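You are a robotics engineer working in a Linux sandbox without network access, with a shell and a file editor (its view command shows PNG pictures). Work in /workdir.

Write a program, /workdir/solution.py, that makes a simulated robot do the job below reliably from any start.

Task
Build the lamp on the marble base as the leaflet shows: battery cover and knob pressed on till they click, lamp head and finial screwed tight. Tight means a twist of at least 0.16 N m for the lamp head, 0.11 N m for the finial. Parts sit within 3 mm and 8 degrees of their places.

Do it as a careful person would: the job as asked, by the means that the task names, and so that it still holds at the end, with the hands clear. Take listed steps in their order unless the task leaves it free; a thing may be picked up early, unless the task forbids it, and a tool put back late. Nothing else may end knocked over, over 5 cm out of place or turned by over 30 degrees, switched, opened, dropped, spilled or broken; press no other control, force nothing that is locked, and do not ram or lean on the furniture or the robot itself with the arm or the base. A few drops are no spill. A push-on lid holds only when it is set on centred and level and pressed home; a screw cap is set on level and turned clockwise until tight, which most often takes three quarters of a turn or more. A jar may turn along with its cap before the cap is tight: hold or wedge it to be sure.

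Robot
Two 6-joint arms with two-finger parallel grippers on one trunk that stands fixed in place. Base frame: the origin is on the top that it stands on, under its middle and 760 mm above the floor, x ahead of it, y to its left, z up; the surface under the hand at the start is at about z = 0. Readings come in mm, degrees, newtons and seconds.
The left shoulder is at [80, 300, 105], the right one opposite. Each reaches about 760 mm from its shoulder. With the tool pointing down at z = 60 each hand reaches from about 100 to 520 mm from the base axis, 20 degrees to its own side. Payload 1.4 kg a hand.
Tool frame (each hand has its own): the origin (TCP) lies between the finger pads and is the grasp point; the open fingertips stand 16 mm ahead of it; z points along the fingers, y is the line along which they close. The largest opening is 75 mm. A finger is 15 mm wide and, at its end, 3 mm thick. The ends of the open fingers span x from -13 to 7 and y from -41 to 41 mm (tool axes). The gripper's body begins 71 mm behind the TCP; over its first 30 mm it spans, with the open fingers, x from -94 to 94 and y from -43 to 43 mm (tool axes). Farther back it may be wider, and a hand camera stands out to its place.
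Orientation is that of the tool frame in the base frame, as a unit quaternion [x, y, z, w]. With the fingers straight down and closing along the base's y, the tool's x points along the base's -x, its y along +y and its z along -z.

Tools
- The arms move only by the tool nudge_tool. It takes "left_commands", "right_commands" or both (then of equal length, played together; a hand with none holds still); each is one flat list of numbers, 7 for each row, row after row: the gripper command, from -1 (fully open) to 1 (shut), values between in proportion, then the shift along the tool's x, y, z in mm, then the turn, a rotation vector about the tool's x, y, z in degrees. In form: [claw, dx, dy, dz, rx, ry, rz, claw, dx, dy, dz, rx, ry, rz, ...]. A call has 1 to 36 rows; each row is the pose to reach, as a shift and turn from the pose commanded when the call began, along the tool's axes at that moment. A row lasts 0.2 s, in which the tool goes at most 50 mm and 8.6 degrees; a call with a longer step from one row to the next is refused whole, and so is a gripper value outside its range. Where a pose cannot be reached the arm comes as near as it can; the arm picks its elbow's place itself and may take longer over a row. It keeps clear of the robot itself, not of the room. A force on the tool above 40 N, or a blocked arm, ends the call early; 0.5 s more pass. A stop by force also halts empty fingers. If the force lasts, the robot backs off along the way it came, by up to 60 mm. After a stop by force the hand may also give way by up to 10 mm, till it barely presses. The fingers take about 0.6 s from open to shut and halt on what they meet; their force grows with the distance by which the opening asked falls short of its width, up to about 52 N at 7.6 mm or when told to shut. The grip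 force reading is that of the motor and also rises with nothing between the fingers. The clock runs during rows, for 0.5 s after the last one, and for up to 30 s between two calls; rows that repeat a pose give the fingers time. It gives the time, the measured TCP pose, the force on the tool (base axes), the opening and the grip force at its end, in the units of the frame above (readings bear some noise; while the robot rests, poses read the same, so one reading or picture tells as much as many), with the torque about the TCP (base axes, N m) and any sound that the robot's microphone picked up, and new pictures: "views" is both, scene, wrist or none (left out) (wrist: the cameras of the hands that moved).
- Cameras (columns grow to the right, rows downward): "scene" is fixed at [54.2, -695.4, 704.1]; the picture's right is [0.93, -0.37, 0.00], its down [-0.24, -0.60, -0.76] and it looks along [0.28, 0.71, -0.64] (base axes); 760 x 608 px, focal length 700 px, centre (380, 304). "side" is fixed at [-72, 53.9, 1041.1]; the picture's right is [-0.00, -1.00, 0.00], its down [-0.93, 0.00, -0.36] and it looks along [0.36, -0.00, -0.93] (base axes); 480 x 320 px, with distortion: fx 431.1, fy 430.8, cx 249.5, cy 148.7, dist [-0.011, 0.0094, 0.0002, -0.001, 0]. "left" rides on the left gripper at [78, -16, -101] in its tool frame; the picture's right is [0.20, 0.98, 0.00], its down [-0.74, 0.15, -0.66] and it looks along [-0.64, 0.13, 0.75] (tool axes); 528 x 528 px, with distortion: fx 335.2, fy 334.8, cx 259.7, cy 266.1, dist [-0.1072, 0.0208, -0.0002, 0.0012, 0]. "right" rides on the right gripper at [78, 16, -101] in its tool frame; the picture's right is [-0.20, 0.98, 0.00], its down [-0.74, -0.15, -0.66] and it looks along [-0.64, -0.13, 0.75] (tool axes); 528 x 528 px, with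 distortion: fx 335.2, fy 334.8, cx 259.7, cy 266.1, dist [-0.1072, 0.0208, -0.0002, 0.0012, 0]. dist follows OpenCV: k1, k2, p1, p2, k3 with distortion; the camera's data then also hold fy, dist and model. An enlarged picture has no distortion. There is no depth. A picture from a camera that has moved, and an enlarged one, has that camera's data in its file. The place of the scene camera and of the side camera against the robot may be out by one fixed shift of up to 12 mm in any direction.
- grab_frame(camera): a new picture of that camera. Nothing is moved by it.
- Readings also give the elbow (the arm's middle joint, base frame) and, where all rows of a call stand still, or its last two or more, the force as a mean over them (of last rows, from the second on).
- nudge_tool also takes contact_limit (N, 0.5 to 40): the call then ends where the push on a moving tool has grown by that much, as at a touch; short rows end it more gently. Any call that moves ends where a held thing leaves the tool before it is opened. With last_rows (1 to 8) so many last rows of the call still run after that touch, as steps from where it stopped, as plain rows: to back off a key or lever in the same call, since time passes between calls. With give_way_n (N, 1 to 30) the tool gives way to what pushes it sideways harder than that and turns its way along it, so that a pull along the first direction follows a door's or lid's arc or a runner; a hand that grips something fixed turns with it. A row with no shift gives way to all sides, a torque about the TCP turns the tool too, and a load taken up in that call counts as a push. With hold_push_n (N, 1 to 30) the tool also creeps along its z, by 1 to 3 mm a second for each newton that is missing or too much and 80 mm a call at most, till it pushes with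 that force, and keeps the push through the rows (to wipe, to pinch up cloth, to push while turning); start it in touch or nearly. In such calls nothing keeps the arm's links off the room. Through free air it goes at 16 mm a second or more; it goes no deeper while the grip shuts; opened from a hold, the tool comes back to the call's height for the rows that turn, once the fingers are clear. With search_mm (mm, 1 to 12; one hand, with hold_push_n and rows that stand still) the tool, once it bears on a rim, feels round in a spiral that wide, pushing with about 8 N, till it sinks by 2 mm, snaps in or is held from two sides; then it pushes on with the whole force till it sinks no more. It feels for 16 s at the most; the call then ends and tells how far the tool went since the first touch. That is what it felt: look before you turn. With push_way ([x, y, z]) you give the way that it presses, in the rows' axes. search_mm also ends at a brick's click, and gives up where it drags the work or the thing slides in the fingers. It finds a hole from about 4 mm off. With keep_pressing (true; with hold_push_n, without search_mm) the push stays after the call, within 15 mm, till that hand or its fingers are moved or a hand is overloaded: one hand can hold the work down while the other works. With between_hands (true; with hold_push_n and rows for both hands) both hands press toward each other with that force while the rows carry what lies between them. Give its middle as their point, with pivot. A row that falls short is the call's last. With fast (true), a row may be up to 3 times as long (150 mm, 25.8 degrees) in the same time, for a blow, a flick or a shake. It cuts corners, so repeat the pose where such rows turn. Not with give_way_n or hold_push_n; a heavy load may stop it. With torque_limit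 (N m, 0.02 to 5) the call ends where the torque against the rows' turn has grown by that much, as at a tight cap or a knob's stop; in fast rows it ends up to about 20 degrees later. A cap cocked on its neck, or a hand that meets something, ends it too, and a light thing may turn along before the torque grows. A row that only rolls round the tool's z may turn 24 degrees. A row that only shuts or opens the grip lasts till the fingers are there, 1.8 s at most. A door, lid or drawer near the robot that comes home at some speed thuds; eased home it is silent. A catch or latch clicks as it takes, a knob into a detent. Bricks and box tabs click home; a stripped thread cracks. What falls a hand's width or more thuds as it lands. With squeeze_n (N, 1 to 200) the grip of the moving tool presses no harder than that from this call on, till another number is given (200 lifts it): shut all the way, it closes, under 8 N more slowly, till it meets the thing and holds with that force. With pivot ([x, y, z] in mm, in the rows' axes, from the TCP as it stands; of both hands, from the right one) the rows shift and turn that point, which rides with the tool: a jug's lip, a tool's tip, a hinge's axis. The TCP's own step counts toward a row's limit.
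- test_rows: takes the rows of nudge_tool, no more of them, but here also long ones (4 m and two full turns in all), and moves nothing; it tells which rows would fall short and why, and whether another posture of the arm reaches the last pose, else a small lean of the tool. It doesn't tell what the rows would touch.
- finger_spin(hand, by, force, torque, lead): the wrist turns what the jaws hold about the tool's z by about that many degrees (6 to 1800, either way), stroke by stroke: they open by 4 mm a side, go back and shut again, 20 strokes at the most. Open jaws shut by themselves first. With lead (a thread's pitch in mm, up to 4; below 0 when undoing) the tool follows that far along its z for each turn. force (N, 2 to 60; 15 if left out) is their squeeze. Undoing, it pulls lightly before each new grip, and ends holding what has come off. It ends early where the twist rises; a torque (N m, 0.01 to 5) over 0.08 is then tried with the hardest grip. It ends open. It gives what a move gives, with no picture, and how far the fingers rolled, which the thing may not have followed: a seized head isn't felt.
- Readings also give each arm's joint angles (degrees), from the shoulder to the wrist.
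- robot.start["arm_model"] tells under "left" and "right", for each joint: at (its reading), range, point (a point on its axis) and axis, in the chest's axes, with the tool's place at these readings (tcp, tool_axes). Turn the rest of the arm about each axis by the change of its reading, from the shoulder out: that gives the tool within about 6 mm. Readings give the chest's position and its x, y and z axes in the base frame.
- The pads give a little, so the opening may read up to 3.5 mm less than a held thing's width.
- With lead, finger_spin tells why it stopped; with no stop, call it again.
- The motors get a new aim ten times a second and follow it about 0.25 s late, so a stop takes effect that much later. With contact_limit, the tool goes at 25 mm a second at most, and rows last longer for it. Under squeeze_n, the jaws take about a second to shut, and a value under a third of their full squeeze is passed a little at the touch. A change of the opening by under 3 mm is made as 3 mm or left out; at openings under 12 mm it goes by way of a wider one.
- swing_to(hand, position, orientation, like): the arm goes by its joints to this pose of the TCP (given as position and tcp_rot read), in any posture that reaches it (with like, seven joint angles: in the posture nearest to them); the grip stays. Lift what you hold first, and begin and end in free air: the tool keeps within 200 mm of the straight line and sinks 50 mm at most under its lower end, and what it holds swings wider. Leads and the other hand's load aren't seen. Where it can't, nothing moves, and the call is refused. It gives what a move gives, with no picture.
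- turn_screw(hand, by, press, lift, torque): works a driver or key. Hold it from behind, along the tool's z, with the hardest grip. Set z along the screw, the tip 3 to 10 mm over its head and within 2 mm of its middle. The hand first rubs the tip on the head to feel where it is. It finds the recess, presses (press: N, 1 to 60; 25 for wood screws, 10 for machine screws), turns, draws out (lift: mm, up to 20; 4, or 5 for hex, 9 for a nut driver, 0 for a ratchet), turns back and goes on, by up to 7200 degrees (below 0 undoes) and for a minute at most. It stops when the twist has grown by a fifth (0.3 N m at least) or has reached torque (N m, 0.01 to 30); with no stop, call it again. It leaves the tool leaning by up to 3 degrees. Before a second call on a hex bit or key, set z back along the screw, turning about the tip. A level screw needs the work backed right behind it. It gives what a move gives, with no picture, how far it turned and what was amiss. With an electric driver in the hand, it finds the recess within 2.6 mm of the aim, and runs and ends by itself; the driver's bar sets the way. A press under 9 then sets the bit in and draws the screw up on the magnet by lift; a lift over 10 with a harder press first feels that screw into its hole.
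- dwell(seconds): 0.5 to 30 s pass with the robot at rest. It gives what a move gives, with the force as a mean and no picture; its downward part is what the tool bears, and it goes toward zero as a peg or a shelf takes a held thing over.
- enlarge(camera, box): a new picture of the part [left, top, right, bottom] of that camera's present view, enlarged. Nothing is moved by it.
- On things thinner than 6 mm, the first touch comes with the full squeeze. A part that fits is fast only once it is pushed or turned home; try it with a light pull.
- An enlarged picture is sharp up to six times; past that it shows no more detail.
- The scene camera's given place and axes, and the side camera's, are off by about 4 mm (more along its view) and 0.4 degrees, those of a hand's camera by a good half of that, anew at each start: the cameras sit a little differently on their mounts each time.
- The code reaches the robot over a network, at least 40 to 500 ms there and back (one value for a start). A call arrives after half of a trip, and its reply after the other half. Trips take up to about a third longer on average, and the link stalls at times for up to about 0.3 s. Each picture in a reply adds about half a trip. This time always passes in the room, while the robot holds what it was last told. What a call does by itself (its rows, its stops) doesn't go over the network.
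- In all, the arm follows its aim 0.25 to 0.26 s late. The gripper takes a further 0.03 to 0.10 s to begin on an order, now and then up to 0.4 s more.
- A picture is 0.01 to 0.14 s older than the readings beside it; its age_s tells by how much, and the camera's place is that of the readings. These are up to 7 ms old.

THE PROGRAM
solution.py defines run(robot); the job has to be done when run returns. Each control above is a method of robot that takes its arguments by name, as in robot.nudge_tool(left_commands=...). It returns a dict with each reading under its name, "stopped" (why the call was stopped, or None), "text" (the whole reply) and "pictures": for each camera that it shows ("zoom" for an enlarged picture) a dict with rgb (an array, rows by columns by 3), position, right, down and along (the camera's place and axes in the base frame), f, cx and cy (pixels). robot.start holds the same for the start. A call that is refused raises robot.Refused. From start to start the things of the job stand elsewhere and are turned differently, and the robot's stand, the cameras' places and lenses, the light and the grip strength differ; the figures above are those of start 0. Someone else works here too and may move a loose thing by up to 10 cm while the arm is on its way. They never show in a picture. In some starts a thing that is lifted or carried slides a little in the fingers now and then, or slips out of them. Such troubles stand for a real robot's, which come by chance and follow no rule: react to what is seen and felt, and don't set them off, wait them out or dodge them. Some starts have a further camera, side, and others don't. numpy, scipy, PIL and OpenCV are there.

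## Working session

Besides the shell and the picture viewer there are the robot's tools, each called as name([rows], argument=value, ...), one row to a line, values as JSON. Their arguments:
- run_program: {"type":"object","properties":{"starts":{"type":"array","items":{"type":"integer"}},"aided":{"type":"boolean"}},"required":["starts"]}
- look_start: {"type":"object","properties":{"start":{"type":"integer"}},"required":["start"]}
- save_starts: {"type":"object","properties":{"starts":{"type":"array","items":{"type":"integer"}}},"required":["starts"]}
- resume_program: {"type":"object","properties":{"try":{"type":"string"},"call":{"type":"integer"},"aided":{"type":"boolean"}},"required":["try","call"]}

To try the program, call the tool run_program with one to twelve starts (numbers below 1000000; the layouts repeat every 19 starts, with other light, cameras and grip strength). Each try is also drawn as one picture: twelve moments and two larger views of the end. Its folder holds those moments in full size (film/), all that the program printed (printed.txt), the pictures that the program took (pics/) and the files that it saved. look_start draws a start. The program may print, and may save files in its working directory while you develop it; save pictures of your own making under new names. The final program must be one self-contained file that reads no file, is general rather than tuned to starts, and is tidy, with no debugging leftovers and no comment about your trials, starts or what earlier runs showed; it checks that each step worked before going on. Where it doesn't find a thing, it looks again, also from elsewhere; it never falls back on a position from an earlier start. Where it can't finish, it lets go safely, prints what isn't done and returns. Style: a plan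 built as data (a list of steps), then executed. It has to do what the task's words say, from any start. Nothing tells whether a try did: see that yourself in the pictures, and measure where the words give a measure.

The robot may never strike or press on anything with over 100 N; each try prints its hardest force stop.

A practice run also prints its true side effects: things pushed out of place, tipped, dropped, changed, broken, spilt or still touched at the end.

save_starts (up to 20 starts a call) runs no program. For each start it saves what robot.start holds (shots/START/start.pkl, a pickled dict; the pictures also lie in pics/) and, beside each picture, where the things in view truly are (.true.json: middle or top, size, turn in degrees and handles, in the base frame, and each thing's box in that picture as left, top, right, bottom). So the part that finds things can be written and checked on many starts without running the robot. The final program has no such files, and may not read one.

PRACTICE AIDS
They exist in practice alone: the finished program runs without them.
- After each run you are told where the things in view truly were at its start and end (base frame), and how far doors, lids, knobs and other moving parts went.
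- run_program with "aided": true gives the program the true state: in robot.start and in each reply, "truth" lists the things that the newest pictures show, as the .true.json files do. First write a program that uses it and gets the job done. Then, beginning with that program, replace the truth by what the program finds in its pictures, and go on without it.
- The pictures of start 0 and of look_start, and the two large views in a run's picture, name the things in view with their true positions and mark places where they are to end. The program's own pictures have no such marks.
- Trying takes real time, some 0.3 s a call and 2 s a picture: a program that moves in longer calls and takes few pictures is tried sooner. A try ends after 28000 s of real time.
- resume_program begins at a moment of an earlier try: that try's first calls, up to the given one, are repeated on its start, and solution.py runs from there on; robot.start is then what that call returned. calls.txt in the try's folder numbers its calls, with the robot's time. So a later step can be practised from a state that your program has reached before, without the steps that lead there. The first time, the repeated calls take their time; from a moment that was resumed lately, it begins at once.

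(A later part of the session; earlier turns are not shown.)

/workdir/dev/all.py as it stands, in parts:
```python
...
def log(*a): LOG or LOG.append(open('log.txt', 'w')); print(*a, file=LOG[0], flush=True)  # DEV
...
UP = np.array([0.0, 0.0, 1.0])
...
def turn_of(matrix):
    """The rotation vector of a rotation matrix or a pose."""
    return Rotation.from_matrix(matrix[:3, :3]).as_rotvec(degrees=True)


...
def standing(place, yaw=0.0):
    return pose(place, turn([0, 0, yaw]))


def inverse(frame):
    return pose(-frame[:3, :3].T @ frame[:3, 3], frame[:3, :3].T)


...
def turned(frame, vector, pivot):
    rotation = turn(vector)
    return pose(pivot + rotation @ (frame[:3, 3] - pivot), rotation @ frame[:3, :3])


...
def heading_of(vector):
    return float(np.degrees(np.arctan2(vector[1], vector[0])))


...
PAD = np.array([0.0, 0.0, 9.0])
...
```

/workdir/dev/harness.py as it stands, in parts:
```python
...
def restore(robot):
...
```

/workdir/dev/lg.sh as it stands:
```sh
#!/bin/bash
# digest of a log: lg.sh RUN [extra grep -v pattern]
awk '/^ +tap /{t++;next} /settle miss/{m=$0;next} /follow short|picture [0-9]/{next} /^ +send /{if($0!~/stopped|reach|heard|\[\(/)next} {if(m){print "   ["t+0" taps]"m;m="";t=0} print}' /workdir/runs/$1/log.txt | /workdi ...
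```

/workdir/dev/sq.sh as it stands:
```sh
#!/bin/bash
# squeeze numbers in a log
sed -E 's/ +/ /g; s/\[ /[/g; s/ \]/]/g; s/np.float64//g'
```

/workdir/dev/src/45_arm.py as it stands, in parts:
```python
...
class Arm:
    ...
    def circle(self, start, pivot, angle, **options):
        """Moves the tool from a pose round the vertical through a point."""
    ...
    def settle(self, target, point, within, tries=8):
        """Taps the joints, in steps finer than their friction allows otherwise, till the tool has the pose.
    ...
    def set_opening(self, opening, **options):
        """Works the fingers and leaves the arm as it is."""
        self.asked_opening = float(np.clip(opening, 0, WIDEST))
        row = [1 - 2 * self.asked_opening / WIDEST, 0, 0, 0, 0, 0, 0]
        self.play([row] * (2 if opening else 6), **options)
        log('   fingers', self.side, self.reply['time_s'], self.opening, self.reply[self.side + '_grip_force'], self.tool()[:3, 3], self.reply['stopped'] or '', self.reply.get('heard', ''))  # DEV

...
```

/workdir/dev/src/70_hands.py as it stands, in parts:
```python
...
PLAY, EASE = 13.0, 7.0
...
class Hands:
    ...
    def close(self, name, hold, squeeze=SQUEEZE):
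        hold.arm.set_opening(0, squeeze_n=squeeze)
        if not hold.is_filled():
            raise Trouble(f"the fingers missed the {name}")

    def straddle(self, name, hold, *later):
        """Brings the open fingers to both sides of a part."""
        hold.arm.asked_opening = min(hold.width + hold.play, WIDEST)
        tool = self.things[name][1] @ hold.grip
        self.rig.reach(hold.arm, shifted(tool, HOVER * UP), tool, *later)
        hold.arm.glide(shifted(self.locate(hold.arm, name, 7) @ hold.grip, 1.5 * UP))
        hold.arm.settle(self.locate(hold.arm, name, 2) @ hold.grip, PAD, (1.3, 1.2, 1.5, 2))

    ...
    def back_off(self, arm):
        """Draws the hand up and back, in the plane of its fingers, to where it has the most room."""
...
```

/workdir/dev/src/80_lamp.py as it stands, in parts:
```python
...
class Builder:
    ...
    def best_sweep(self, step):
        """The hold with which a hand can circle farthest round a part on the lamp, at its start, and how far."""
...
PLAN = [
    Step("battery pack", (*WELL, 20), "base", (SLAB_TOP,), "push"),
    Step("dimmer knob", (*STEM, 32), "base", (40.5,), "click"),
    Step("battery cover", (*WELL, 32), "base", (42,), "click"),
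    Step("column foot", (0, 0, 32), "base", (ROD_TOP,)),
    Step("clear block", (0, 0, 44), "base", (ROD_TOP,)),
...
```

run_program(starts=[114,115,116,117,118,122,130])

```text
start 114: the program ran to its end; ended at 1871 s after 785 calls; force stops 0; side effects: none; picture: runs/020_start114/film.png
truly, at the start (base frame, mm): column foot middle [285.0, -199.0, 11.0], turned -108.0 degrees; clear block middle [306.0, -280.0, 18.0], turned -95.0 degrees; spacer ring middle [321.0, -136.0, 10.0], turned -129.0 degrees; amber block middle [505.0, -103.0, 17.0], turned -84.0 degrees; spacer ring middle [378.0, -343.0, 5.0], turned 149.0 degrees; green block middle [433.0, -123.0, 15.0], turned 26.0 degrees; spacer ring middle [510.0, -325.0, 5.0], turned 60.0 degrees; red bead middle [477.0, -250.0, 14.0], turned 95.0 degrees; battery pack middle [291.0, 356.0, 16.0], turned -123.0 degrees; diffuser tube middle [230.0, 194.0, 26.0], turned -84.0 degrees; lampshade middle [417.0, 283.0, 49.0], turned -84.0 degrees; battery cover middle [283.0, 280.0, 13.0], turned 151.0 degrees; dimmer knob middle [202.0, 418.0, 9.0], turned -60.0 degrees; lamp head middle [424.0, -219.0, 19.0], turned -23.0 degrees; finial middle [209.0, 262.0, 17.0], turned -108.0 degrees; lamp parts tray middle [342.0, 276.0, 6.0], turned -84.0 degrees
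truly, at the end (base frame, mm): column foot middle [408.0, 50.0, 38.0], turned -57.0 degrees; clear block middle [408.0, 50.0, 57.0], turned 6.0 degrees; spacer ring middle [408.0, 50.0, 75.0], turned -110.0 degrees; amber block middle [409.0, 50.0, 92.0], turned -128.0 degrees; spacer ring middle [410.0, 51.0, 139.0], turned -161.0 degrees; green block middle [410.0, 50.0, 124.0], turned 6.0 degrees; spacer ring middle [409.0, 50.0, 109.0], turned 95.0 degrees; red bead middle [410.0, 50.0, 153.0], turned 144.0 degrees; battery pack middle [414.0, -1.0, 31.0], turned -84.0 degrees; diffuser tube middle [410.0, 50.0, 199.0], turned -6.0 degrees; lampshade middle [409.0, 49.0, 194.0], turned -126.0 degrees; battery cover middle [414.0, -1.0, 40.0], turned 95.0 degrees; dimmer knob middle [404.0, 102.0, 41.0], turned -145.0 degrees; lamp head middle [409.0, 50.0, 203.0], turned -158.0 degrees; finial middle [409.0, 50.0, 249.0], turned 34.0 degrees; lamp parts tray middle [342.0, 276.0, 6.0], turned -84.0 degrees
The lamp is built.

start 115: the program ran to its end; ended at 1971 s after 750 calls; force stops 0; side effects: none; picture: runs/020_start115/film.png
truly, at the start (base frame, mm): column foot middle [184.0, -163.0, 11.0], turned -93.0 degrees; clear block middle [234.0, -246.0, 18.0], turned -127.0 degrees; spacer ring middle [230.0, -317.0, 5.0], turned -37.0 degrees; amber block middle [408.0, -102.0, 17.0], turned -93.0 degrees; spacer ring middle [347.0, -162.0, 10.0], turned -38.0 degrees; green block middle [247.0, -82.0, 15.0], turned 20.0 degrees; spacer ring middle [359.0, -326.0, 5.0], turned -122.0 degrees; red bead middle [428.0, -260.0, 14.0], turned -72.0 degrees; battery pack middle [297.0, 384.0, 16.0], turned -9.0 degrees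; diffuser tube middle [196.0, 237.0, 26.0], turned -93.0 degrees; lampshade middle [394.0, 296.0, 49.0], turned -93.0 degrees; battery cover middle [265.0, 251.0, 13.0], turned -5.0 degrees; dimmer knob middle [229.0, 453.0, 9.0], turned 99.0 degrees; lamp head middle [411.0, -162.0, 19.0], turned 25.0 degrees; finial middle [225.0, 335.0, 17.0], turned 98.0 degrees; lamp parts tray middle [319.0, 300.0, 6.0], turned -93.0 degrees
truly, at the end (base frame, mm): column foot middle [336.0, 64.0, 38.0], turned -52.0 degrees; clear block middle [336.0, 65.0, 57.0], turned -102.0 degrees; spacer ring middle [337.0, 64.0, 139.0], turned 92.0 degrees; amber block middle [336.0, 65.0, 92.0], turned -100.0 degrees; spacer ring middle [337.0, 64.0, 75.0], turned -12.0 degrees; green block middle [336.0, 65.0, 124.0], turned 43.0 degrees; spacer ring middle [336.0, 65.0, 109.0], turned -67.0 degrees; red bead middle [336.0, 64.0, 153.0], turned -3.0 degrees; battery pack middle [333.0, 12.0, 31.0], turned -94.0 degrees; diffuser tube middle [336.0, 64.0, 199.0], turned -38.0 degrees; lampshade middle [337.0, 65.0, 194.0], turned -127.0 degrees; battery cover middle [333.0, 12.0, 40.0], turned 86.0 degrees; dimmer knob middle [339.0, 116.0, 41.0], turned 20.0 degrees; lamp head middle [336.0, 64.0, 203.0], turned -168.0 degrees; finial middle [336.0, 64.0, 249.0], turned -26.0 degrees; lamp parts tray middle [294.0, -169.0, 6.0], turned -93.0 degrees
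truly, parts that move: kettle lid turns from 0 (shut) to 82 (open) degrees: -0 at the start, -0 to -0 on the way, -0 at the end
clear block: the clear block is not where it was
lamp head: the lamp head is not where it was
The lamp is built.

start 116: the program ran to its end; ended at 2467 s after 890 calls; force stops 0; side effects: none; picture: runs/020_start116/film.png
truly, at the start (base frame, mm): column foot middle [233.0, -160.0, 11.0], turned -169.0 degrees; clear block middle [316.0, -256.0, 18.0], turned -35.0 degrees; spacer ring middle [497.0, -228.0, 10.0], turned 134.0 degrees; amber block middle [464.0, -100.0, 17.0], turned -89.0 degrees; spacer ring middle [385.0, -308.0, 5.0], turned -91.0 degrees; green block middle [239.0, -227.0, 15.0], turned 174.0 degrees; spacer ring middle [216.0, -311.0, 5.0], turned 58.0 degrees; red bead middle [293.0, -105.0, 14.0], turned -119.0 degrees; battery pack middle [159.0, 442.0, 10.0], turned 117.0 degrees; diffuser tube middle [229.0, 225.0, 26.0], turned -86.0 degrees; lampshade middle [419.0, 309.0, 49.0], turned -86.0 degrees; battery cover middle [296.0, 248.0, 13.0], turned 2.0 degrees; dimmer knob middle [229.0, 279.0, 14.0], turned -170.0 degrees; lamp head middle [443.0, -181.0, 19.0], turned 8.0 degrees; finial middle [246.0, 331.0, 17.0], turned 112.0 degrees; lamp parts tray middle [344.0, 303.0, 6.0], turned -86.0 degrees
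truly, at the end (base frame, mm): column foot middle [391.0, 70.0, 38.0], turned -117.0 degrees; clear block middle [391.0, 70.0, 57.0], turned 94.0 degrees; spacer ring middle [390.0, 71.0, 139.0], turned 170.0 degrees; amber block middle [390.0, 70.0, 92.0], turned -41.0 degrees; spacer ring middle [391.0, 71.0, 75.0], turned 34.0 degrees; green block middle [391.0, 70.0, 124.0], turned -177.0 degrees; spacer ring middle [391.0, 71.0, 109.0], turned -164.0 degrees; red bead middle [390.0, 71.0, 153.0], turned -117.0 degrees; battery pack middle [394.0, 19.0, 31.0], turned 93.0 degrees; diffuser tube middle [390.0, 72.0, 199.0], turned -143.0 degrees; lampshade middle [391.0, 71.0, 194.0], turned -128.0 degrees; battery cover middle [394.0, 19.0, 40.0], turned 93.0 degrees; dimmer knob middle [387.0, 123.0, 41.0], turned -166.0 degrees; lamp head middle [391.0, 71.0, 203.0], turned -144.0 degrees; finial middle [391.0, 71.0, 249.0], turned -39.0 degrees; lamp parts tray middle [344.0, 303.0, 6.0], turned -86.0 degrees
battery pack: the fingers missed the battery pack
The lamp is built.

start 117: the program ran to its end; ended at 273 s after 104 calls; force stops 0; side effects: none; picture: runs/020_start117/film.png
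truly, at the start (base frame, mm): column foot middle [212.0, -191.0, 11.0], turned -95.0 degrees; clear block middle [304.0, -139.0, 18.0], turned -42.0 degrees; spacer ring middle [302.0, -218.0, 10.0], turned 145.0 degrees; amber block middle [447.0, -140.0, 17.0], turned -50.0 degrees; spacer ring middle [453.0, -372.0, 5.0], turned 120.0 degrees; green block middle [233.0, -351.0, 10.0], turned 84.0 degrees; spacer ring middle [372.0, -131.0, 10.0], turned 28.0 degrees; red bead middle [177.0, -274.0, 14.0], turned -118.0 degrees; battery pack middle [254.0, 422.0, 11.0], turned 74.0 degrees; diffuser tube middle [270.0, 257.0, 26.0], turned 60.0 degrees; lampshade middle [457.0, 207.0, 49.0], turned -97.0 degrees; battery cover middle [326.0, 208.0, 13.0], turned -9.0 degrees; dimmer knob middle [247.0, 333.0, 14.0], turned -46.0 degrees; lamp head middle [369.0, -245.0, 19.0], turned -35.0 degrees; finial middle [336.0, 411.0, 12.0], turned -148.0 degrees; lamp parts tray middle [384.0, 253.0, 6.0], turned -97.0 degrees
truly, at the end (base frame, mm): column foot middle [212.0, -191.0, 11.0], turned -95.0 degrees; clear block middle [304.0, -139.0, 18.0], turned -42.0 degrees; spacer ring middle [302.0, -218.0, 10.0], turned 145.0 degrees; amber block middle [447.0, -140.0, 17.0], turned -50.0 degrees; spacer ring middle [453.0, -372.0, 5.0], turned 120.0 degrees; green block middle [233.0, -351.0, 10.0], turned 84.0 degrees; spacer ring middle [372.0, -131.0, 10.0], turned 28.0 degrees; red bead middle [177.0, -274.0, 14.0], turned -118.0 degrees; battery pack middle [320.0, 466.0, 11.0], turned 79.0 degrees; diffuser tube middle [270.0, 257.0, 26.0], turned 60.0 degrees; lampshade middle [457.0, 207.0, 49.0], turned -97.0 degrees; battery cover middle [326.0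, 208.0, 13.0], turned -9.0 degrees; dimmer knob middle [247.0, 333.0, 14.0], turned -46.0 degrees; lamp head middle [369.0, -245.0, 19.0], turned -35.0 degrees; finial middle [336.0, 411.0, 12.0], turned -148.0 degrees; lamp parts tray middle [321.0, -200.0, 6.0], turned -95.0 degrees
battery pack: the battery pack is not where it was
battery pack: no grip takes the battery pack to its seat
battery pack: no grip takes the battery pack to its seat
battery pack: no grip takes the battery pack to its seat
Giving up: the battery pack could not be fitted. Not fitted: battery pack, dimmer knob, battery cover, column foot, clear block, first ring, amber block, second ring, green block, third ring, red bead, lamp head, diffuser tube, lampshade, finial.

start 118: the program ran to its end; ended at 1670 s after 758 calls; force stops 0; side effects: none; picture: runs/020_start118/film.png
truly, at the start (base frame, mm): column foot middle [297.0, -290.0, 11.0], turned -7.0 degrees; clear block middle [325.0, -376.0, 18.0], turned 107.0 degrees; spacer ring middle [246.0, -238.0, 10.0], turned -20.0 degrees; amber block middle [441.0, -216.0, 17.0], turned -102.0 degrees; spacer ring middle [371.0, -446.0, 5.0], turned 153.0 degrees; green block middle [308.0, -227.0, 15.0], turned 49.0 degrees; spacer ring middle [191.0, -437.0, 5.0], turned 29.0 degrees; red bead middle [454.0, -445.0, 9.0], turned 103.0 degrees; battery pack middle [275.0, 215.0, 16.0], turned 6.0 degrees; diffuser tube middle [194.0, 129.0, 26.0], turned 176.0 degrees; lampshade middle [404.0, 166.0, 49.0], turned -87.0 degrees; battery cover middle [284.0, 125.0, 13.0], turned -43.0 degrees; dimmer knob middle [224.0, 327.0, 9.0], turned 139.0 degrees; lamp head middle [415.0, -290.0, 19.0], turned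 159.0 degrees; finial middle [207.0, 178.0, 17.0], turned -10.0 degrees; lamp parts tray middle [360.0, -293.0, 6.0], turned -90.0 degrees
truly, at the end (base frame, mm): column foot middle [390.0, -58.0, 38.0], turned 37.0 degrees; clear block middle [390.0, -58.0, 57.0], turned -180.0 degrees; spacer ring middle [391.0, -58.0, 75.0], turned -33.0 degrees; amber block middle [391.0, -59.0, 92.0], turned -135.0 degrees; spacer ring middle [390.0, -58.0, 109.0], turned -117.0 degrees; green block middle [391.0, -58.0, 124.0], turned 45.0 degrees; spacer ring middle [390.0, -59.0, 139.0], turned 165.0 degrees; red bead middle [390.0, -59.0, 153.0], turned 134.0 degrees; battery pack middle [390.0, -110.0, 32.0], turned 90.0 degrees; diffuser tube middle [193.0, 134.0, 26.0], turned 176.0 degrees; lampshade middle [404.0, 166.0, 49.0], turned -87.0 degrees; battery cover middle [390.0, -110.0, 40.0], turned -90.0 degrees; dimmer knob middle [391.0, -6.0, 41.0], turned 34.0 degrees; lamp head middle [390.0, -58.0, 205.0], turned -138.0 degrees; finial middle [207.0, 178.0, 17.0], turned -10.0 degrees; water jug middle [262.0, 497.0, 105.0], turned 110.0 degrees
truly, parts that move: kettle lid turns from 0 (shut) to 82 (open) degrees: -0 at the start, -0 to -0 on the way, -0 at the end
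diffuser tube: the diffuser tube is not where it was
diffuser tube: the left arm does not reach [394. -54. 284.]
diffuser tube: the diffuser tube is not where it was
diffuser tube: the diffuser tube does not go on
Giving up: the diffuser tube could not be fitted. Not fitted: diffuser tube, lampshade, finial.

start 122: the program ran to its end; ended at 2331 s after 938 calls; force stops 0; side effects: none; picture: runs/020_start122/film.png
truly, at the start (base frame, mm): column foot middle [244.0, -418.0, 6.0], turned 23.0 degrees; clear block middle [465.0, -443.0, 13.0], turned -171.0 degrees; spacer ring middle [401.0, -425.0, 5.0], turned 37.0 degrees; amber block middle [481.0, -223.0, 17.0], turned -95.0 degrees; spacer ring middle [293.0, -321.0, 10.0], turned -72.0 degrees; green block middle [364.0, -234.0, 15.0], turned 122.0 degrees; spacer ring middle [226.0, -222.0, 10.0], turned -101.0 degrees; red bead middle [468.0, -368.0, 14.0], turned -95.0 degrees; battery pack middle [370.0, 339.0, 11.0], turned 135.0 degrees; diffuser tube middle [274.0, 110.0, 26.0], turned -93.0 degrees; lampshade middle [473.0, 170.0, 49.0], turned -93.0 degrees; battery cover middle [338.0, 161.0, 13.0], turned 81.0 degrees; dimmer knob middle [270.0, 278.0, 14.0], turned -61.0 degrees; lamp head middle [446.0, -315.0, 19.0], turned -128.0 degrees; finial middle [277.0, 163.0, 17.0], turned 18.0 degrees; lamp parts tray middle [365.0, -285.0, 6.0], turned -95.0 degrees
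truly, at the end (base frame, mm): column foot middle [414.0, -54.0, 38.0], turned 155.0 degrees; clear block middle [414.0, -54.0, 57.0], turned -95.0 degrees; spacer ring middle [414.0, -54.0, 139.0], turned 152.0 degrees; amber block middle [414.0, -54.0, 92.0], turned -95.0 degrees; spacer ring middle [414.0, -54.0, 75.0], turned -30.0 degrees; green block middle [414.0, -54.0, 124.0], turned 128.0 degrees; spacer ring middle [414.0, -55.0, 109.0], turned -45.0 degrees; red bead middle [414.0, -54.0, 153.0], turned -42.0 degrees; battery pack middle [409.0, -106.0, 31.0], turned 85.0 degrees; diffuser tube middle [413.0, -54.0, 199.0], turned -99.0 degrees; lampshade middle [414.0, -53.0, 194.0], turned -125.0 degrees; battery cover middle [409.0, -106.0, 40.0], turned 85.0 degrees; dimmer knob middle [419.0, -2.0, 41.0], turned -108.0 degrees; lamp head middle [414.0, -54.0, 203.0], turned 166.0 degrees; finial middle [414.0, -54.0, 249.0], turned -136.0 degrees; lamp parts tray middle [398.0, 174.0, 6.0], turned -93.0 degrees
lamp head: the right arm does not reach [ 479. -279.   39.]
The lamp is built.

start 130: the program ran to its end; ended at 1601 s after 668 calls; force stops 0; side effects: none; picture: runs/020_start130/film.png
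truly, at the start (base frame, mm): column foot middle [232.0, -266.0, 11.0], turned -39.0 degrees; clear block middle [380.0, -277.0, 18.0], turned -178.0 degrees; spacer ring middle [416.0, -209.0, 10.0], turned -8.0 degrees; amber block middle [479.0, -310.0, 17.0], turned 165.0 degrees; spacer ring middle [293.0, -383.0, 5.0], turned 130.0 degrees; green block middle [355.0, -342.0, 15.0], turned -66.0 degrees; spacer ring middle [482.0, -173.0, 10.0], turned 30.0 degrees; red bead middle [376.0, -400.0, 9.0], turned 89.0 degrees; battery pack middle [289.0, 276.0, 16.0], turned 64.0 degrees; diffuser tube middle [201.0, 147.0, 26.0], turned 42.0 degrees; lampshade middle [414.0, 205.0, 49.0], turned -92.0 degrees; battery cover middle [283.0, 209.0, 13.0], turned 179.0 degrees; dimmer knob middle [212.0, 205.0, 14.0], turned -25.0 degrees; lamp head middle [361.0, -189.0, 19.0], turned 73.0 degrees; finial middle [267.0, 369.0, 12.0], turned -10.0 degrees; lamp parts tray middle [368.0, -248.0, 6.0], turned -89.0 degrees
truly, at the end (base frame, mm): column foot middle [394.0, -13.0, 38.0], turned 36.0 degrees; clear block middle [395.0, -13.0, 57.0], turned 179.0 degrees; spacer ring middle [395.0, -13.0, 109.0], turned 33.0 degrees; amber block middle [395.0, -12.0, 92.0], turned 179.0 degrees; spacer ring middle [395.0, -13.0, 139.0], turned -112.0 degrees; green block middle [395.0, -12.0, 124.0], turned -46.0 degrees; spacer ring middle [394.0, -13.0, 75.0], turned 89.0 degrees; red bead middle [395.0, -13.0, 153.0], turned -168.0 degrees; battery pack middle [395.0, -65.0, 31.0], turned 91.0 degrees; diffuser tube middle [245.0, 165.0, 24.0], turned -135.0 degrees; lampshade middle [414.0, 205.0, 49.0], turned -92.0 degrees; battery cover middle [395.0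, -65.0, 40.0], turned -90.0 degrees; dimmer knob middle [394.0, 39.0, 41.0], turned 124.0 degrees; lamp head middle [394.0, -13.0, 203.0], turned -174.0 degrees; finial middle [267.0, 369.0, 12.0], turned -10.0 degrees; lamp parts tray middle [339.0, 208.0, 6.0], turned -92.0 degrees
amber block: the right arm was stopped: stopped in row 6 (right hand): the held thing left the tool; the commanded pose is now the measured one
second ring: the right arm was stopped: stopped in row 6 (right hand): the held thing left the tool; the commanded pose is now the measured one
green block: the right arm was stopped: stopped in row 6 (right hand): the held thing left the tool; the commanded pose is now the measured one
green block: the green block is not in the fingers as it should be
diffuser tube: the left arm does not reach [392.  -7. 305.]
diffuser tube: the left arm was stopped: it did not follow
diffuser tube: a thing is not in the picture
diffuser tube: a thing is not in the picture
Giving up: the diffuser tube could not be fitted. Not fitted: diffuser tube, lampshade, finial.
```

```bash
cd /workdir/dev; W=175 ./lg.sh 020_start118 "cameras|fingers|settle miss|^ +File|~~|swing|weight" | sed -n '/STEP lamp head/,$p' | cut -c1-175 | head -75; grep CHECKPOINT ../runs/020_start118/log.txt | sed -n '1p;$p'
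```

```text
STEP lamp head
 way -inf ('right', 102, (-4.1)) relay -19.60047140048077
 locate lamp head [1.82 1.87 0.7] [-0. -0. 1.37] support 0.55 0.18
 locate lamp head [0.73 -0.07 -0.49] [-0. -0. 0.16] support 0.52 0.19
 inspect lamp head [0.21 -0.04 -0.87] [-0.05 -2.49 0.16] held y 0.44 support 0.53
 way -14.596137781002637 ('right', 89, (-6.2)) relay -inf
 locate lamp head [-2.11 -2.19 0.57] [0. 0. -0.61] support 0.53 0.13
 locate lamp head [0.48 0.51 -0.32] [0. 0. -0.06] support 0.55 0.1
 inspect lamp head [0.23 1.08 0.62] [0.01 -0.51 0.34] held y -0.04 support 0.59
 watch [21.6 -10.82 89.68 50.89 60.4 -24.9] [-116.41 265.78 106.46] shows 38.09902860488197
 sight [-1.91 -0.82 0.98] [0.44 -0.34 -0.09] support [0.45 0.56] off [-1.91 0.97 191.97] lean 1.1 [186, 187]
 sight [-0.04 -0.48 -0.76] [-0.13 -0.04 -0.07] support [0.52 0.47] off [0.08 -0.48 174.28] lean 0.8 [188, 189]
 sight [0.21 -0.09 0.11] [0.82 -0.94 -0.05] support [0.43 0.52] off [0.33 0.08 167.34] lean 0.1 [190, 191]
 PULL [-0.01 -0.07 0.53]
 narrow route (14, 0.03) [0, 4, 16, 1]
 narrow route (14, 0.03) [0, 4, 16, 1]
 locate lamp head [-0.64 0.03 -2.54] [-0. -0. 0.] support 0.41 0.26
 locate lamp head [0.98 -0.22 -0.74] [0. 0. 0.] support 0.52 0.31
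 screw right 120 [0.34 -0.19 4.23]
 STROKE 0 19 0.21 0 turned [-0.2 0.23 -59.35] drift [-0.61 0.89 0.14] T [-0.09, 0.02, 0.06] F [-2.1, -3.8, -0.7] 16.1 39.0 
 STROKE 1 19 0.21 0 turned [-0.72 0.01 -119.46] drift [0.17 -0.64 -0.46] T [-0.11, 0.16, 0.1] F [-1.2, -3.9, -0.1] 16.5 39.5 
 STROKE 2 19 0.21 0 turned [-0.67 -0.29 -119.42] drift [-0.02 -0.72 -0.49] T [-0.03, -0.01, 0.07] F [-2.5, -3.8, 0.2] 16.4 39.3 
 STROKE 3 19 0.21 0 turned [-0.39 -0.41 -119.33] drift [0.46 -0.14 -0.85] T [-0.11, 0.1, 0.08] F [-1.4, -2.3, 0.7] 17.1 39.1 
 STROKE 4 19 0.21 0 turned [-0.6 -0.39 -118.93] drift [0.1 0.09 -0.6] T [-0.13, 0.12, 0.08] F [-1.3, -3.7, -0.6] 16.8 39.5 
 STROKE 5 19 0.21 0 turned [-0.45 -0.42 -118.83] drift [0.26 0.01 -0.49] T [-0.24, 0.18, 0.07] F [-0.6, -2.9, -0.4] 15.8 39.5 
 send right 25 1220.8 [396.89 -60.61 181.4] lag [19.74 13.26 -18.52 22.99 68.34 102.12] F [-1.5, -0.9, -0.8] 39.3 stopped in row 8 (right hand): the torque grew by the amount 
 STROKE 6 19 0.21 1 turned [0.39 -0.55 -23.04] drift [1.56 -1. -0.1] T [0.09, 0.17, -0.01] F [1.7, -0.2, 0.0] 16.1 39.3 
 send right 25 1231.0 [396.85 -59.99 180.92] lag [19.57 12.8 -17.96 22.47 68.37 102.42] F [-1.3, -0.7, -0.4] 39.1 stopped in row 7 (right hand): the torque grew by the amount 
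 STROKE 7 19 0.21 2 turned [0.39 -0.42 -22.75] drift [0.98 -0.74 -0.44] T [0.1, 0.16, 0.04] F [1.2, -0.1, 0.5] 16.1 39.1 
 sight [0.07 -0.01 2.76] [0.82 -0.12 -0.] support [0.38 0.] off [0.07 -0.01 164.76] lean 0.8 [194, 195]
 CHECK lamp head [0.07 -0.01 2.76] 0.8
CHECKPOINT 531 next step 12 [] wall 3336 cpu 384
STEP diffuser tube
 way -13.898122859446543 ('left', 42, (-7.0)) relay -inf
 locate diffuser tube [-0.9 -1.12 0.21] [0. -0. -0.] support 0.67 0.42
 locate diffuser tube [-0.21 -0.88 0.27] [0. 0. -0.] support 0.46 0.59
TROUBLE the diffuser tube is not where it was [' hold.arm.settle(self.locate(hold.arm, name, 2) @ hold.grip, PAD, (1.3, 1.2, 1.5, 2))', ' File "solution.py", line 1515, in loc
cover left [0.77 1.14 1.99 2.09]
 found diffuser tube [196.2 125.59 5.18] 0 0 0.81
 way -14.0207539023528 ('left', 42, (-7.1)) relay -inf
 locate diffuser tube [-0.6 -1.18 1.01] [0. -0. -0.] support 0.68 0.4
 locate diffuser tube [0.65 -0.47 -0.19] [0. 0. 0.] support 0.44 0.4
 inspect diffuser tube [-0.23 -0.1 -0.22] [-0.19 -0.2 0.18] held y 0.57 support 0.62
TROUBLE the left arm does not reach [394. -54. 284.] [' self.rig.reach(arm, above @ inverse(arm.load[1]))', ' File "solution.py", line 1150, in reach']
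cover left [0.59 0.99 1.93 2.28]
 found diffuser tube [197.91 126.11 5.59] 0 1 0.79
 way -13.935076841344852 ('left', 42, (-7.0)) relay -inf
 locate diffuser tube [-0.17 -0.49 0.28] [0. -0. -0.] support 0.67 0.41
 locate diffuser tube [0.45 -1.07 0.36] [0. 0. -0.] support 0.43 0.51
TROUBLE the diffuser tube is not where it was [' hold.arm.settle(self.locate(hold.arm, name, 2) @ hold.grip, PAD, (1.3, 1.2, 1.5, 2))', ' File "solution.py", line 1515, in loc
cover left [0.71 1.1 1.69 2.47]
 found diffuser tube [198.85 126.19 5.04] 0 0 0.72
 way -13.960084506388604 ('left', 42, (-7.0)) relay -inf
 locate diffuser tube [-0.93 -0.92 0.99] [-0. 0. -0.] support 0.67 0.41
 locate diffuser tube [0.5 -0.66 0.28] [-0. 0. 0.] support 0.44 0.42
 inspect diffuser tube [-0.51 -0.75 -0.33] [0.17 0.07 -0.13] held y 0.17 support 0.62
 watch [11.7 -15.89 80.58 74.52 57.34 -31.83] [-172.3 -216.67 140.18] shows 118.23849303753562
 sight [0.07 -1.3 -0.73] [0.65 0.61 0.] support [0.45 0.46] off [-28.13 16.35 316.76] lean 4.5 [215, 216]
 sight [-0.18 0.83 0.21] [-0.32 -0.44 -0.01] support [0.45 0.54] off [-13.99 14.6 232.71] lean 13.4 [217, 218]
 sight [0.32 0.4 0.44] [0.03 0.07 0.01] support [0.53 0.45] off [-12.4 15.08 231.07] lean 19.1 [219, 220]
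 sight [0.18 0.34 0.06] [0.11 0.02 -0.05] support [0.47 0.61] off [-10.88 15.5 231.35] lean 23.4 [221, 222]
 sight [0.28 0.06 1.97] [-0.33 -0.14 -0.06] support [0.64 0.5] off [-18.52 14.19 226.91] lean 26.5 [223, 224]
 sight [-0.98 -0.1 -2.19] [0.44 0.19 0.07] support [0.43 0.52] off [-14.24 14.8 229.62] lean 10.6 [225, 226]
 sight [-0.52 -0.38 -0.31] [-0.11 0.22 0.] support [0.52 0.39] off [-13.79 14.86 227.91] lean 15.5 [227, 228]
 sight [0.48 0.72 0.54] [-0.14 0.03 -0.01] support [0.44 0.54] off [-11.63 15.44 230.22] lean 19.4 [229, 230]
 sight [1.1 0.81 2.31] [-0.22 -0.25 0.03] support [0.62 0.51] off [-17.05 11.74 230.66] lean 25.0 [231, 232]
 sight [-2.59 -1.47 -2.62] [0.26 0.35 -0.07] support [0.35 0.57] off [-17.86 8.96 230.8] lean 12.0 [233, 234]
 sight [0.48 0.46 0.62] [0.02 -0.06 -0.] support [0.56 0.34] off [-12.03 15.27 232.9] lean 19.1 [235, 236]
 sight [-0.09 -0.12 0.21] [0.13 -0.08 0.08] support [0.36 0.61] off [-14.75 11.81 233.49] lean 24.5 [237, 238]
 sight [0.15 0.27 1.19] [-0.27 -0.15 -0.07] support [0.67 0.46] off [-20.9 13.68 226.73] lean 26.8 [239, 240]
TROUBLE the diffuser tube does not go on [' self.enter(hold, step, yaw)', ' File "solution.py", line 1768, in enter']
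Traceback (most recent call last):
<run_path>.Trouble: the diffuser tube could not be fitted
CHECKPOINT 111 next step 0 [] wall 1030 cpu 197
CHECKPOINT 531 next step 12 [] wall 3336 cpu 384
```

```bash
cd /workdir/runs; for r in 020_start11[4568] 020_start122 020_start130; do echo $r; grep -E "torque grew|STROKE [0-9]+ [0-9]+ [0-9.]+ [12]|CHECK (lamp head|finial)|  screw |PULL" $r/log.txt | ../dev/sq.sh | sed -E 's/ send.*(row [0-9]+).*/ \1/; s/ F \[.*//; s/drift \[[^]]*\]//' | tr '\n' ';' | sed 's/; PULL/\n PULL/g'; echo; done; grep -A12 "STROKE 5 19" 020_start118/log.txt | ../dev/sq.sh | cut -c1-170
```

```text
020_start114
 PULL [-0.2 0.04 1.07]; screw left 120 [-1.97 0.95 3.01]; row 8; STROKE 2 19 0.21 1 turned [-0.13 -0.26 -27.42]  T [0.24, -0.01, 0.03]; row 7; STROKE 13 19 0.21 1 turned [-0.68 0.06 -15.78]  T [0.12, 0.03, 0.15]; row 11; STROKE 14 19 0.21 2 turned [-1.29 0.03 -36.99]  T [0.18, -0.01, 0.07]; CHECK lamp head [-0.91 -0.04 0.23] 0.3
 PULL [0.24 -0.1 0.59]; screw left 90 [-0.39 0.06 3.23]; row 16; STROKE 21 26 0.17 1 turned [-0.51 0.77 -77.91]  T [0.07, -0.08, 0.01]; row 5; STROKE 22 26 0.17 2 turned [-1.19 0.09 -12.9]  T [0.08, -0.05, 0.02]; CHECK finial [0.7 -0.06 -0.23] 0.6;
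020_start115
 PULL [0.03 0.21 0.94]; screw left 130 [-1.4 1.55 6.08]; row 14; STROKE 11 19 0.21 1 turned [-0.49 0.03 -62.99]  T [0.05, -0.01, 0.02]; row 13; STROKE 12 19 0.21 2 turned [-1.38 -1.27 -46.32]  T [0.08, -0.08, -0.01]; CHECK lamp head [-0.11 -0.07 0.83] 0.9
 PULL [-0.05 -0.27 0.58]; screw left 100 [0.26 0.88 6.04]; row 19; STROKE 19 26 0.17 1 turned [-0.48 1.14 -91.41]  T [0.01, -0.12, 0.01]; row 4; STROKE 20 26 0.17 2 turned [-0.98 -0.51 -3.4]  T [0.12, 0.01, 0.06]; CHECK finial [0.38 -0.92 0.47] 0.3;
020_start116
 PULL [0.54 0.24 0.72]; screw left 120 [-1.1 0.85 5.86]; row 13; STROKE 12 19 0.21 1 turned [-0.33 -0.24 -62.5]  T [0.03, -0.05, 0.05]; row 8; STROKE 13 19 0.21 2 turned [-1.06 -1.09 -22.65]  T [0.06, -0.01, 0.05]; CHECK lamp head [-0.08 0.31 0.78] 1.0
 PULL [0.17 -0.44 0.86]; screw left 90 [0.6 1.1 5.92]; row 15; STROKE 21 26 0.17 1 turned [-0.39 1.34 -76.8]  T [0.04, -0.14, 0.01]; row 11; STROKE 22 26 0.17 2 turned [-1.59 -0.45 -43.64]  T [-0.04, 0.06, 0.12]; CHECK finial [0.08 -0.82 1.23] 0.6;
020_start118
 PULL [-0.01 -0.07 0.53]; screw right 120 [0.34 -0.19 4.23]; row 8; STROKE 6 19 0.21 1 turned [0.39 -0.55 -23.04]  T [0.09, 0.17, -0.01]; row 7; STROKE 7 19 0.21 2 turned [0.39 -0.42 -22.75]  T [0.1, 0.16, 0.04]; CHECK lamp head [0.07 -0.01 2.76] 0.8;
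020_start122
 PULL [-0.14 0.25 0.63]; screw right 120 [-2.43 -0.74 6.88]; row 5; STROKE 9 19 0.21 1 turned [0.35 -0.69 -9.27]  T [0.04, 0.21, 0.05]; row 17; STROKE 13 19 0.21 1 turned [-1.23 -0.37 -74.59]  T [0.14, 0.05, 0.0]; row 5; STROKE 14 19 0.21 2 turned [0.96 -0.57 -9.29]  T [0.03, 0.25, -0.05]; CHECK lamp head [0.2 0.08 0.21] 0.1
 PULL [0.05 -0.37 1.96]; screw right 90 [-3.24 -0.11 7.16]; row 4; STROKE 22 26 0.17 1 turned [0.13 -0.5 -3.8]  T [0.09, 0.15, 0.06]; row 4; STROKE 23 26 0.17 2 turned [0. -0.71 -3.36]  T [0.06, 0.26, 0.06]; CHECK finial [-0.31 -0.07 1.1] 0.5;
020_start130
 PULL [-0. 0.25 0.94]; screw right 120 [-1.88 -0.87 5.73]; row 15; STROKE 12 19 0.21 1 turned [-0.08 -0.42 -60.83]  T [0.07, 0.01, 0.04]; row 3; STROKE 13 19 0.21 2 turned [0.38 -0.47 -1.72]  T [-0.02, 0.14, 0.05]; CHECK lamp head [0.29 0.17 0.4] 0.6;
 STROKE 5 19 0.21 0 turned [-0.45 -0.42 -118.83] drift [0.26 0.01 -0.49] T [-0.24, 0.18, 0.07] F [-0.6, -2.9, -0.4] 15.8 39.5 
 fingers right 1209.0 53.6 0.0 [391.6 -53.19 177.2] 
 send right 25 1214.8 [397.44 -59.5 180.54] lag [-0.46 0.98 -1.15 0.77 -1.18 -0.79] F [-3.4, -0.4, -2.2] 53.6 
 follow short [0.02 -0.07 0.12 0.15 -0.01 -0.05] ways [-1. 1. -1. 1. -1. -1.] weight 0.0
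 settle miss [0.43 -1. 1.16 0.12 -0.05 -0.14]
 fingers right 1217.7 39.3 16.0 [397.56 -59.66 181.41] 
 send right 25 1220.8 [396.89 -60.61 181.4] lag [19.74 13.26 -18.52 22.99 68.34 102.12] F [-1.5, -0.9, -0.8] 39.3 stopped in row 8 (right hand): the torque grew by the am
 swing 1221.7 [0.04 0.01 0.02 0.01 -0.18 -0.5]
 STROKE 6 19 0.21 1 turned [0.39 -0.55 -23.04] drift [1.56 -1. -0.1] T [0.09, 0.17, -0.01] F [1.7, -0.2, 0.0] 16.1 39.3 
 fingers right 1223.0 53.4 0.0 [396.87 -60.43 181.27] 
 send right 9 1225.5 [397.81 -59.37 181.67] lag [-0.52 0.87 -0.69 0.49 -1.36 -0.86] F [-4.6, -0.8, -2.9] 53.4 
 follow short [0.07 -0.19 -0.35 -0.13 0.17 0.04] ways [-1. 1. -1. 1. -1. -1.] weight 0.0
 settle miss [0.04 -1.11 -0.04 0.23 0.08 -0.07]
```

```bash
cd /workdir/runs; grep STROKE 017_start14/log.txt | ../dev/sq.sh | sed -E 's/drift \[[^]]*\]//' | tail -16 | cut -c1-130; for r in 020_start11[4568] 020_start122 020_start130; do grep -E "STROKE [0-9]+ [0-9]+ [0-9.]+ 0" $r/log.txt | sed -E 's/.*STROKE ([0-9]+) .* T \[[^,]*, [^,]*, ([^]]*)\].*/\1 \2/' | awk '{if($1==0)printf "\n"; printf "%d ", $2*100}'; done
```

```text
 STROKE 8 (9, 0.2) False turned [-0.77 0.3 -119.24]  T [-0.05, 0.09, 0.06] F [-2.4, -4.4, 1.1] 8.6 39.7 
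 STROKE 9 (9, 0.2) False turned [-0.56 0.13 -119.59]  T [-0.01, 0.08, 0.11] F [-1.6, -5.2, -0.1] 10.3 39.0 
 STROKE 10 (9, 0.2) False turned [-0.39 0.15 -119.74]  T [0.01, 0.07, 0.08] F [-1.5, -3.7, 0.1] 6.9 39.5 
 STROKE 11 (9, 0.2) False turned [-0.32 0.06 -119.22]  T [-0.09, 0.07, 0.07] F [-2.2, -4.1, 0.8] 11.0 39.7 
 STROKE 12 (9, 0.2) False turned [-0.54 0.75 -119.4]  T [0.06, 0.03, 0.12] F [-2.1, -4.7, -0.2] 10.5 39.7 
 STROKE 13 (9, 0.2) True turned [0.01 -0.85 -44.63]  T [0.08, 0.05, 0.02] F [1.1, 0.2, -0.1] 10.2 39.7 
 STROKE 14 (9, 0.2) True turned [-0.3 -0.78 -46.08]  T [0.02, 0.04, 0.04] F [0.0, 0.5, 0.5] 10.2 39.8 
 STROKE 15 (9, 0.3) False turned [-0.49 0.61 -119.73]  T [0.08, 0.0, 0.11] F [-1.3, -2.8, 1.4] 9.6 39.7 
 STROKE 16 (14, 0.2) True turned [0.21 -1.23 -19.08]  T [0.07, 0.2, 0.0] F [0.9, 1.0, 0.3] 15.5 39.4 
 STROKE 17 (14, 0.3) False turned [-0.79 0.58 -118.54]  T [-0.03, 0.02, 0.25] F [-2.4, -3.0, -1.1] 14.8 39.7 
 STROKE 18 (14, 0.45) False turned [-0.96 0.36 -119.02]  T [-0.02, 0.06, 0.2] F [-2.3, -3.6, -0.5] 14.1 39.7 
 STROKE 19 (20, 0.45) False turned [-0.89 -0.92 -119.55]  T [0.02, 0.03, 0.2] F [-1.1, -5.0, 0.0] 19.7 39.5 
 STROKE 20 (20, 0.7) False turned [-1.21 -1.19 -119.51]  T [-0.01, 0.05, 0.29] F [-2.1, -4.2, 0.0] 21.0 39.5 
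 STROKE 21 (30, 0.7) False turned [-3. -1.06 -118.89]  T [0.1, 0.04, 0.37] F [-2.9, -5.8, -0.2] 28.0 39.0 
 STROKE 22 (30, 1) True turned [1.17 -3.6 -98.91]  T [0.1, -0.03, 0.02] F [0.1, 0.4, 0.4] 29.6 16.0 
 STROKE 23 (45, 1.5) True turned [-2.24 -5.13 -121.11]  T [0.18, -0.08, 0.05] F [-0.2, 0.1, 1.0] 43.4 15.5 

8 3 5 8 5 7 6 4 7 5 6 19 
6 8 7 9 4 8 5 5 7 8 3 6 6 7 9 10 7 3 5 7 6 
2 7 2 9 7 6 9 6 5 5 4 
3 5 5 11 3 6 7 7 10 7 9 6 9 6 6 2 6 8 5 
11 8 5 9 7 5 1 8 5 8 7 10 
9 8 5 4 11 7 6 7 5 3 4 5 9 9 7 9 7 4 9 10 8 
6 10 7 8 8 7 
3 7 6 7 7 2 10 8 10 8 6 6 
6 4 4 7 6 9 4 7 8 7 8 5 7 0 7 7 7 5 5 8 9 16 
7 6 6 7 5 5 11 5 6 4 7 8 
```

```bash
cd /workdir/dev; cat > e4.py <<'EOF'
def run(robot):
    b, ck = restore(robot); step = PLAN[14]; R = b.rig.robot
    try:
        hold, sweep = b.best_sweep(step)
        arm, tool, pivot = hold.arm, b.things[step.name][1] @ hold.grip, b.things[step.name][1][:3, 3]
        start, hold.grip = hold.grip, standing((0, 0, 0), -sweep / 2) @ hold.grip
        b.hands.straddle(step.name, hold, tool, turned(tool, -sweep * UP, pivot))
        frame = b.things[step.name][1]; pivot, yaw = frame[:3, 3].copy(), heading_of(frame[:3, 0]); tool = standing(pivot, yaw) @ start
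        def at(): return -turn_of(arm.tool() @ inverse(tool))[2]
        def to(a, **k): arm.circle(turned(tool, -at() * UP, pivot), pivot, at() - a, **k)
        def truth():
            t = R.grab_frame(camera='scene')['truth']
            if not KEPT2: KEPT2.append(1); log(str(t)[:400])
            t = t if isinstance(t, list) else sum(t.values(), [])
            return {e['name'][:6]: [v for k, v in e.items() if 'turn' in k or 'yaw' in k] for e in t if e['name'] in ('finial', 'lamp head', 'marble lamp base', 'lampshade')}
        def T():
            a = arm.reply[arm.side + '_torque'][2]
            return a, [R.dwell(seconds=0.5)[arm.side + '_torque'][2] for _ in range(3)]
        to(0)
        for a in range(15, sweep + 1, 15): to(a, free=False); log('FREE', a, round(at(), 1), T())
        log(R.dwell(seconds=1)['text'])
        b.hands.close(step.name, hold, 50); log('T0', truth()); to(0, free=False); log('UNDONE', T(), truth())
        for rep in range(3):
            for a in range(10, sweep + 1, 10):
                to(a, free=False, push=0.7); t = T(); log('TIGHTEN', rep, a, round(at(), 1), t, truth(), arm.sounds)
                if np.mean(t[1]) > 0.40 or 'crack' in arm.sounds: break
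            else:
                arm.set_opening(hold.width + PLAY); to(0); arm.settle(tool, PAD, (1.5, 1.5, 1.5, 4), 3); b.hands.close(step.name, hold, 50); continue
            break
        for sq in (18, 26, 34, 42):
            arm.set_opening(hold.width + PLAY); to(sweep - 30); b.hands.close(step.name, hold, sq); to(sweep, free=False, push=0.7); log('SLIP', sq, arm.reply[arm.side + '_grip_force'], T(), truth(), arm.sounds)
        arm.set_opening(hold.width + PLAY); b.hands.back_off(arm)
    except Exception: log(traceback.format_exc()); print(traceback.format_exc()[-200:])
KEPT2 = []
EOF
python3 - <<'EOF'
import pickle
s=pickle.load(open('/workdir/runs/009_start0/start.pkl','rb')); print(str(s['truth'])[:300])
EOF
python3 build.py e4.py ../runs/019_start15/ck371.pkl; tail -2 ../runs/019_start15/calls.txt | cut -c1-100
```

```text
[{'name': 'column foot', 'centre': [285.0, -199.0, 11.0], 'size': [44.0, 44.0, 12.0], 'yaw': -108.0, 'tilt': 0, 'foot_top_z': [5.0, 17.0]}, {'name': 'clear block', 'centre': [306.0, -280.0, 18.0], 'size': [52.0, 52.0, 26.0], 'yaw': -95.0, 'tilt': 0, 'foot_top_z': [5.0, 31.0]}, {'name': 'spacer ring'
calls 371 step 15
2072 lines
370 1004.3 s enlarge
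371 1004.5 s enlarge
```

resume_program(try="019_start15", call=371, aided=true)

```text
start 15: the program ran to its end; ended at 1203 s after 166 calls; force stops 0; side effects: lamp finial is still touched; picture: runs/021_start15/film.png
truly, at the start (base frame, mm): column foot middle [254.0, -397.0, 6.0], turned -170.0 degrees; clear block middle [243.0, -164.0, 18.0], turned -57.0 degrees; spacer ring middle [257.0, -267.0, 10.0], turned -37.0 degrees; amber block middle [490.0, -389.0, 12.0], turned 59.0 degrees; spacer ring middle [392.0, -389.0, 5.0], turned 73.0 degrees; green block middle [326.0, -185.0, 15.0], turned 168.0 degrees; spacer ring middle [469.0, -152.0, 10.0], turned 114.0 degrees; red bead middle [370.0, -251.0, 14.0], turned 147.0 degrees; battery pack middle [291.0, 248.0, 16.0], turned 8.0 degrees; diffuser tube middle [246.0, 141.0, 26.0], turned -44.0 degrees; lampshade middle [429.0, 232.0, 49.0], turned -88.0 degrees; battery cover middle [304.0, 175.0, 13.0], turned 0.0 degrees; dimmer knob middle [299.0, 378.0, 9.0], turned 36.0 degrees; lamp head middle [445.0, -246.0, 19.0], turned -11.0 degrees; finial middle [213.0, 236.0, 17.0], turned -123.0 degrees; lamp parts tray middle [373.0, -241.0, 6.0], turned -88.0 degrees
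truly, at the end (base frame, mm): column foot middle [254.0, -397.0, 6.0], turned -170.0 degrees; clear block middle [243.0, -164.0, 18.0], turned -57.0 degrees; spacer ring middle [257.0, -267.0, 10.0], turned -37.0 degrees; amber block middle [490.0, -389.0, 12.0], turned 59.0 degrees; spacer ring middle [392.0, -389.0, 5.0], turned 73.0 degrees; green block middle [326.0, -185.0, 15.0], turned 168.0 degrees; spacer ring middle [469.0, -152.0, 10.0], turned 114.0 degrees; red bead middle [370.0, -251.0, 14.0], turned 147.0 degrees; battery pack middle [291.0, 248.0, 16.0], turned 8.0 degrees; diffuser tube middle [390.0, -3.0, 199.0], turned -29.0 degrees; lampshade middle [391.0, -3.0, 194.0], turned -118.0 degrees; battery cover middle [304.0, 175.0, 13.0], turned 0.0 degrees; dimmer knob middle [299.0, 378.0, 9.0], turned 36.0 degrees; lamp head middle [390.0, -4.0, 203.0], turned -136.0 degrees; finial middle [390.0, -4.0, 249.0], turned 12.0 degrees; marble lamp base middle [390.0, -4.0, 85.0], turned -91.0 degrees
pped(f"the {self.side} arm was stopped: {reason}")
<run_path>.Stopped: the left arm was stopped: stopped in row 1 (left hand): the held thing left the tool; the commanded pose is now the measured one
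```

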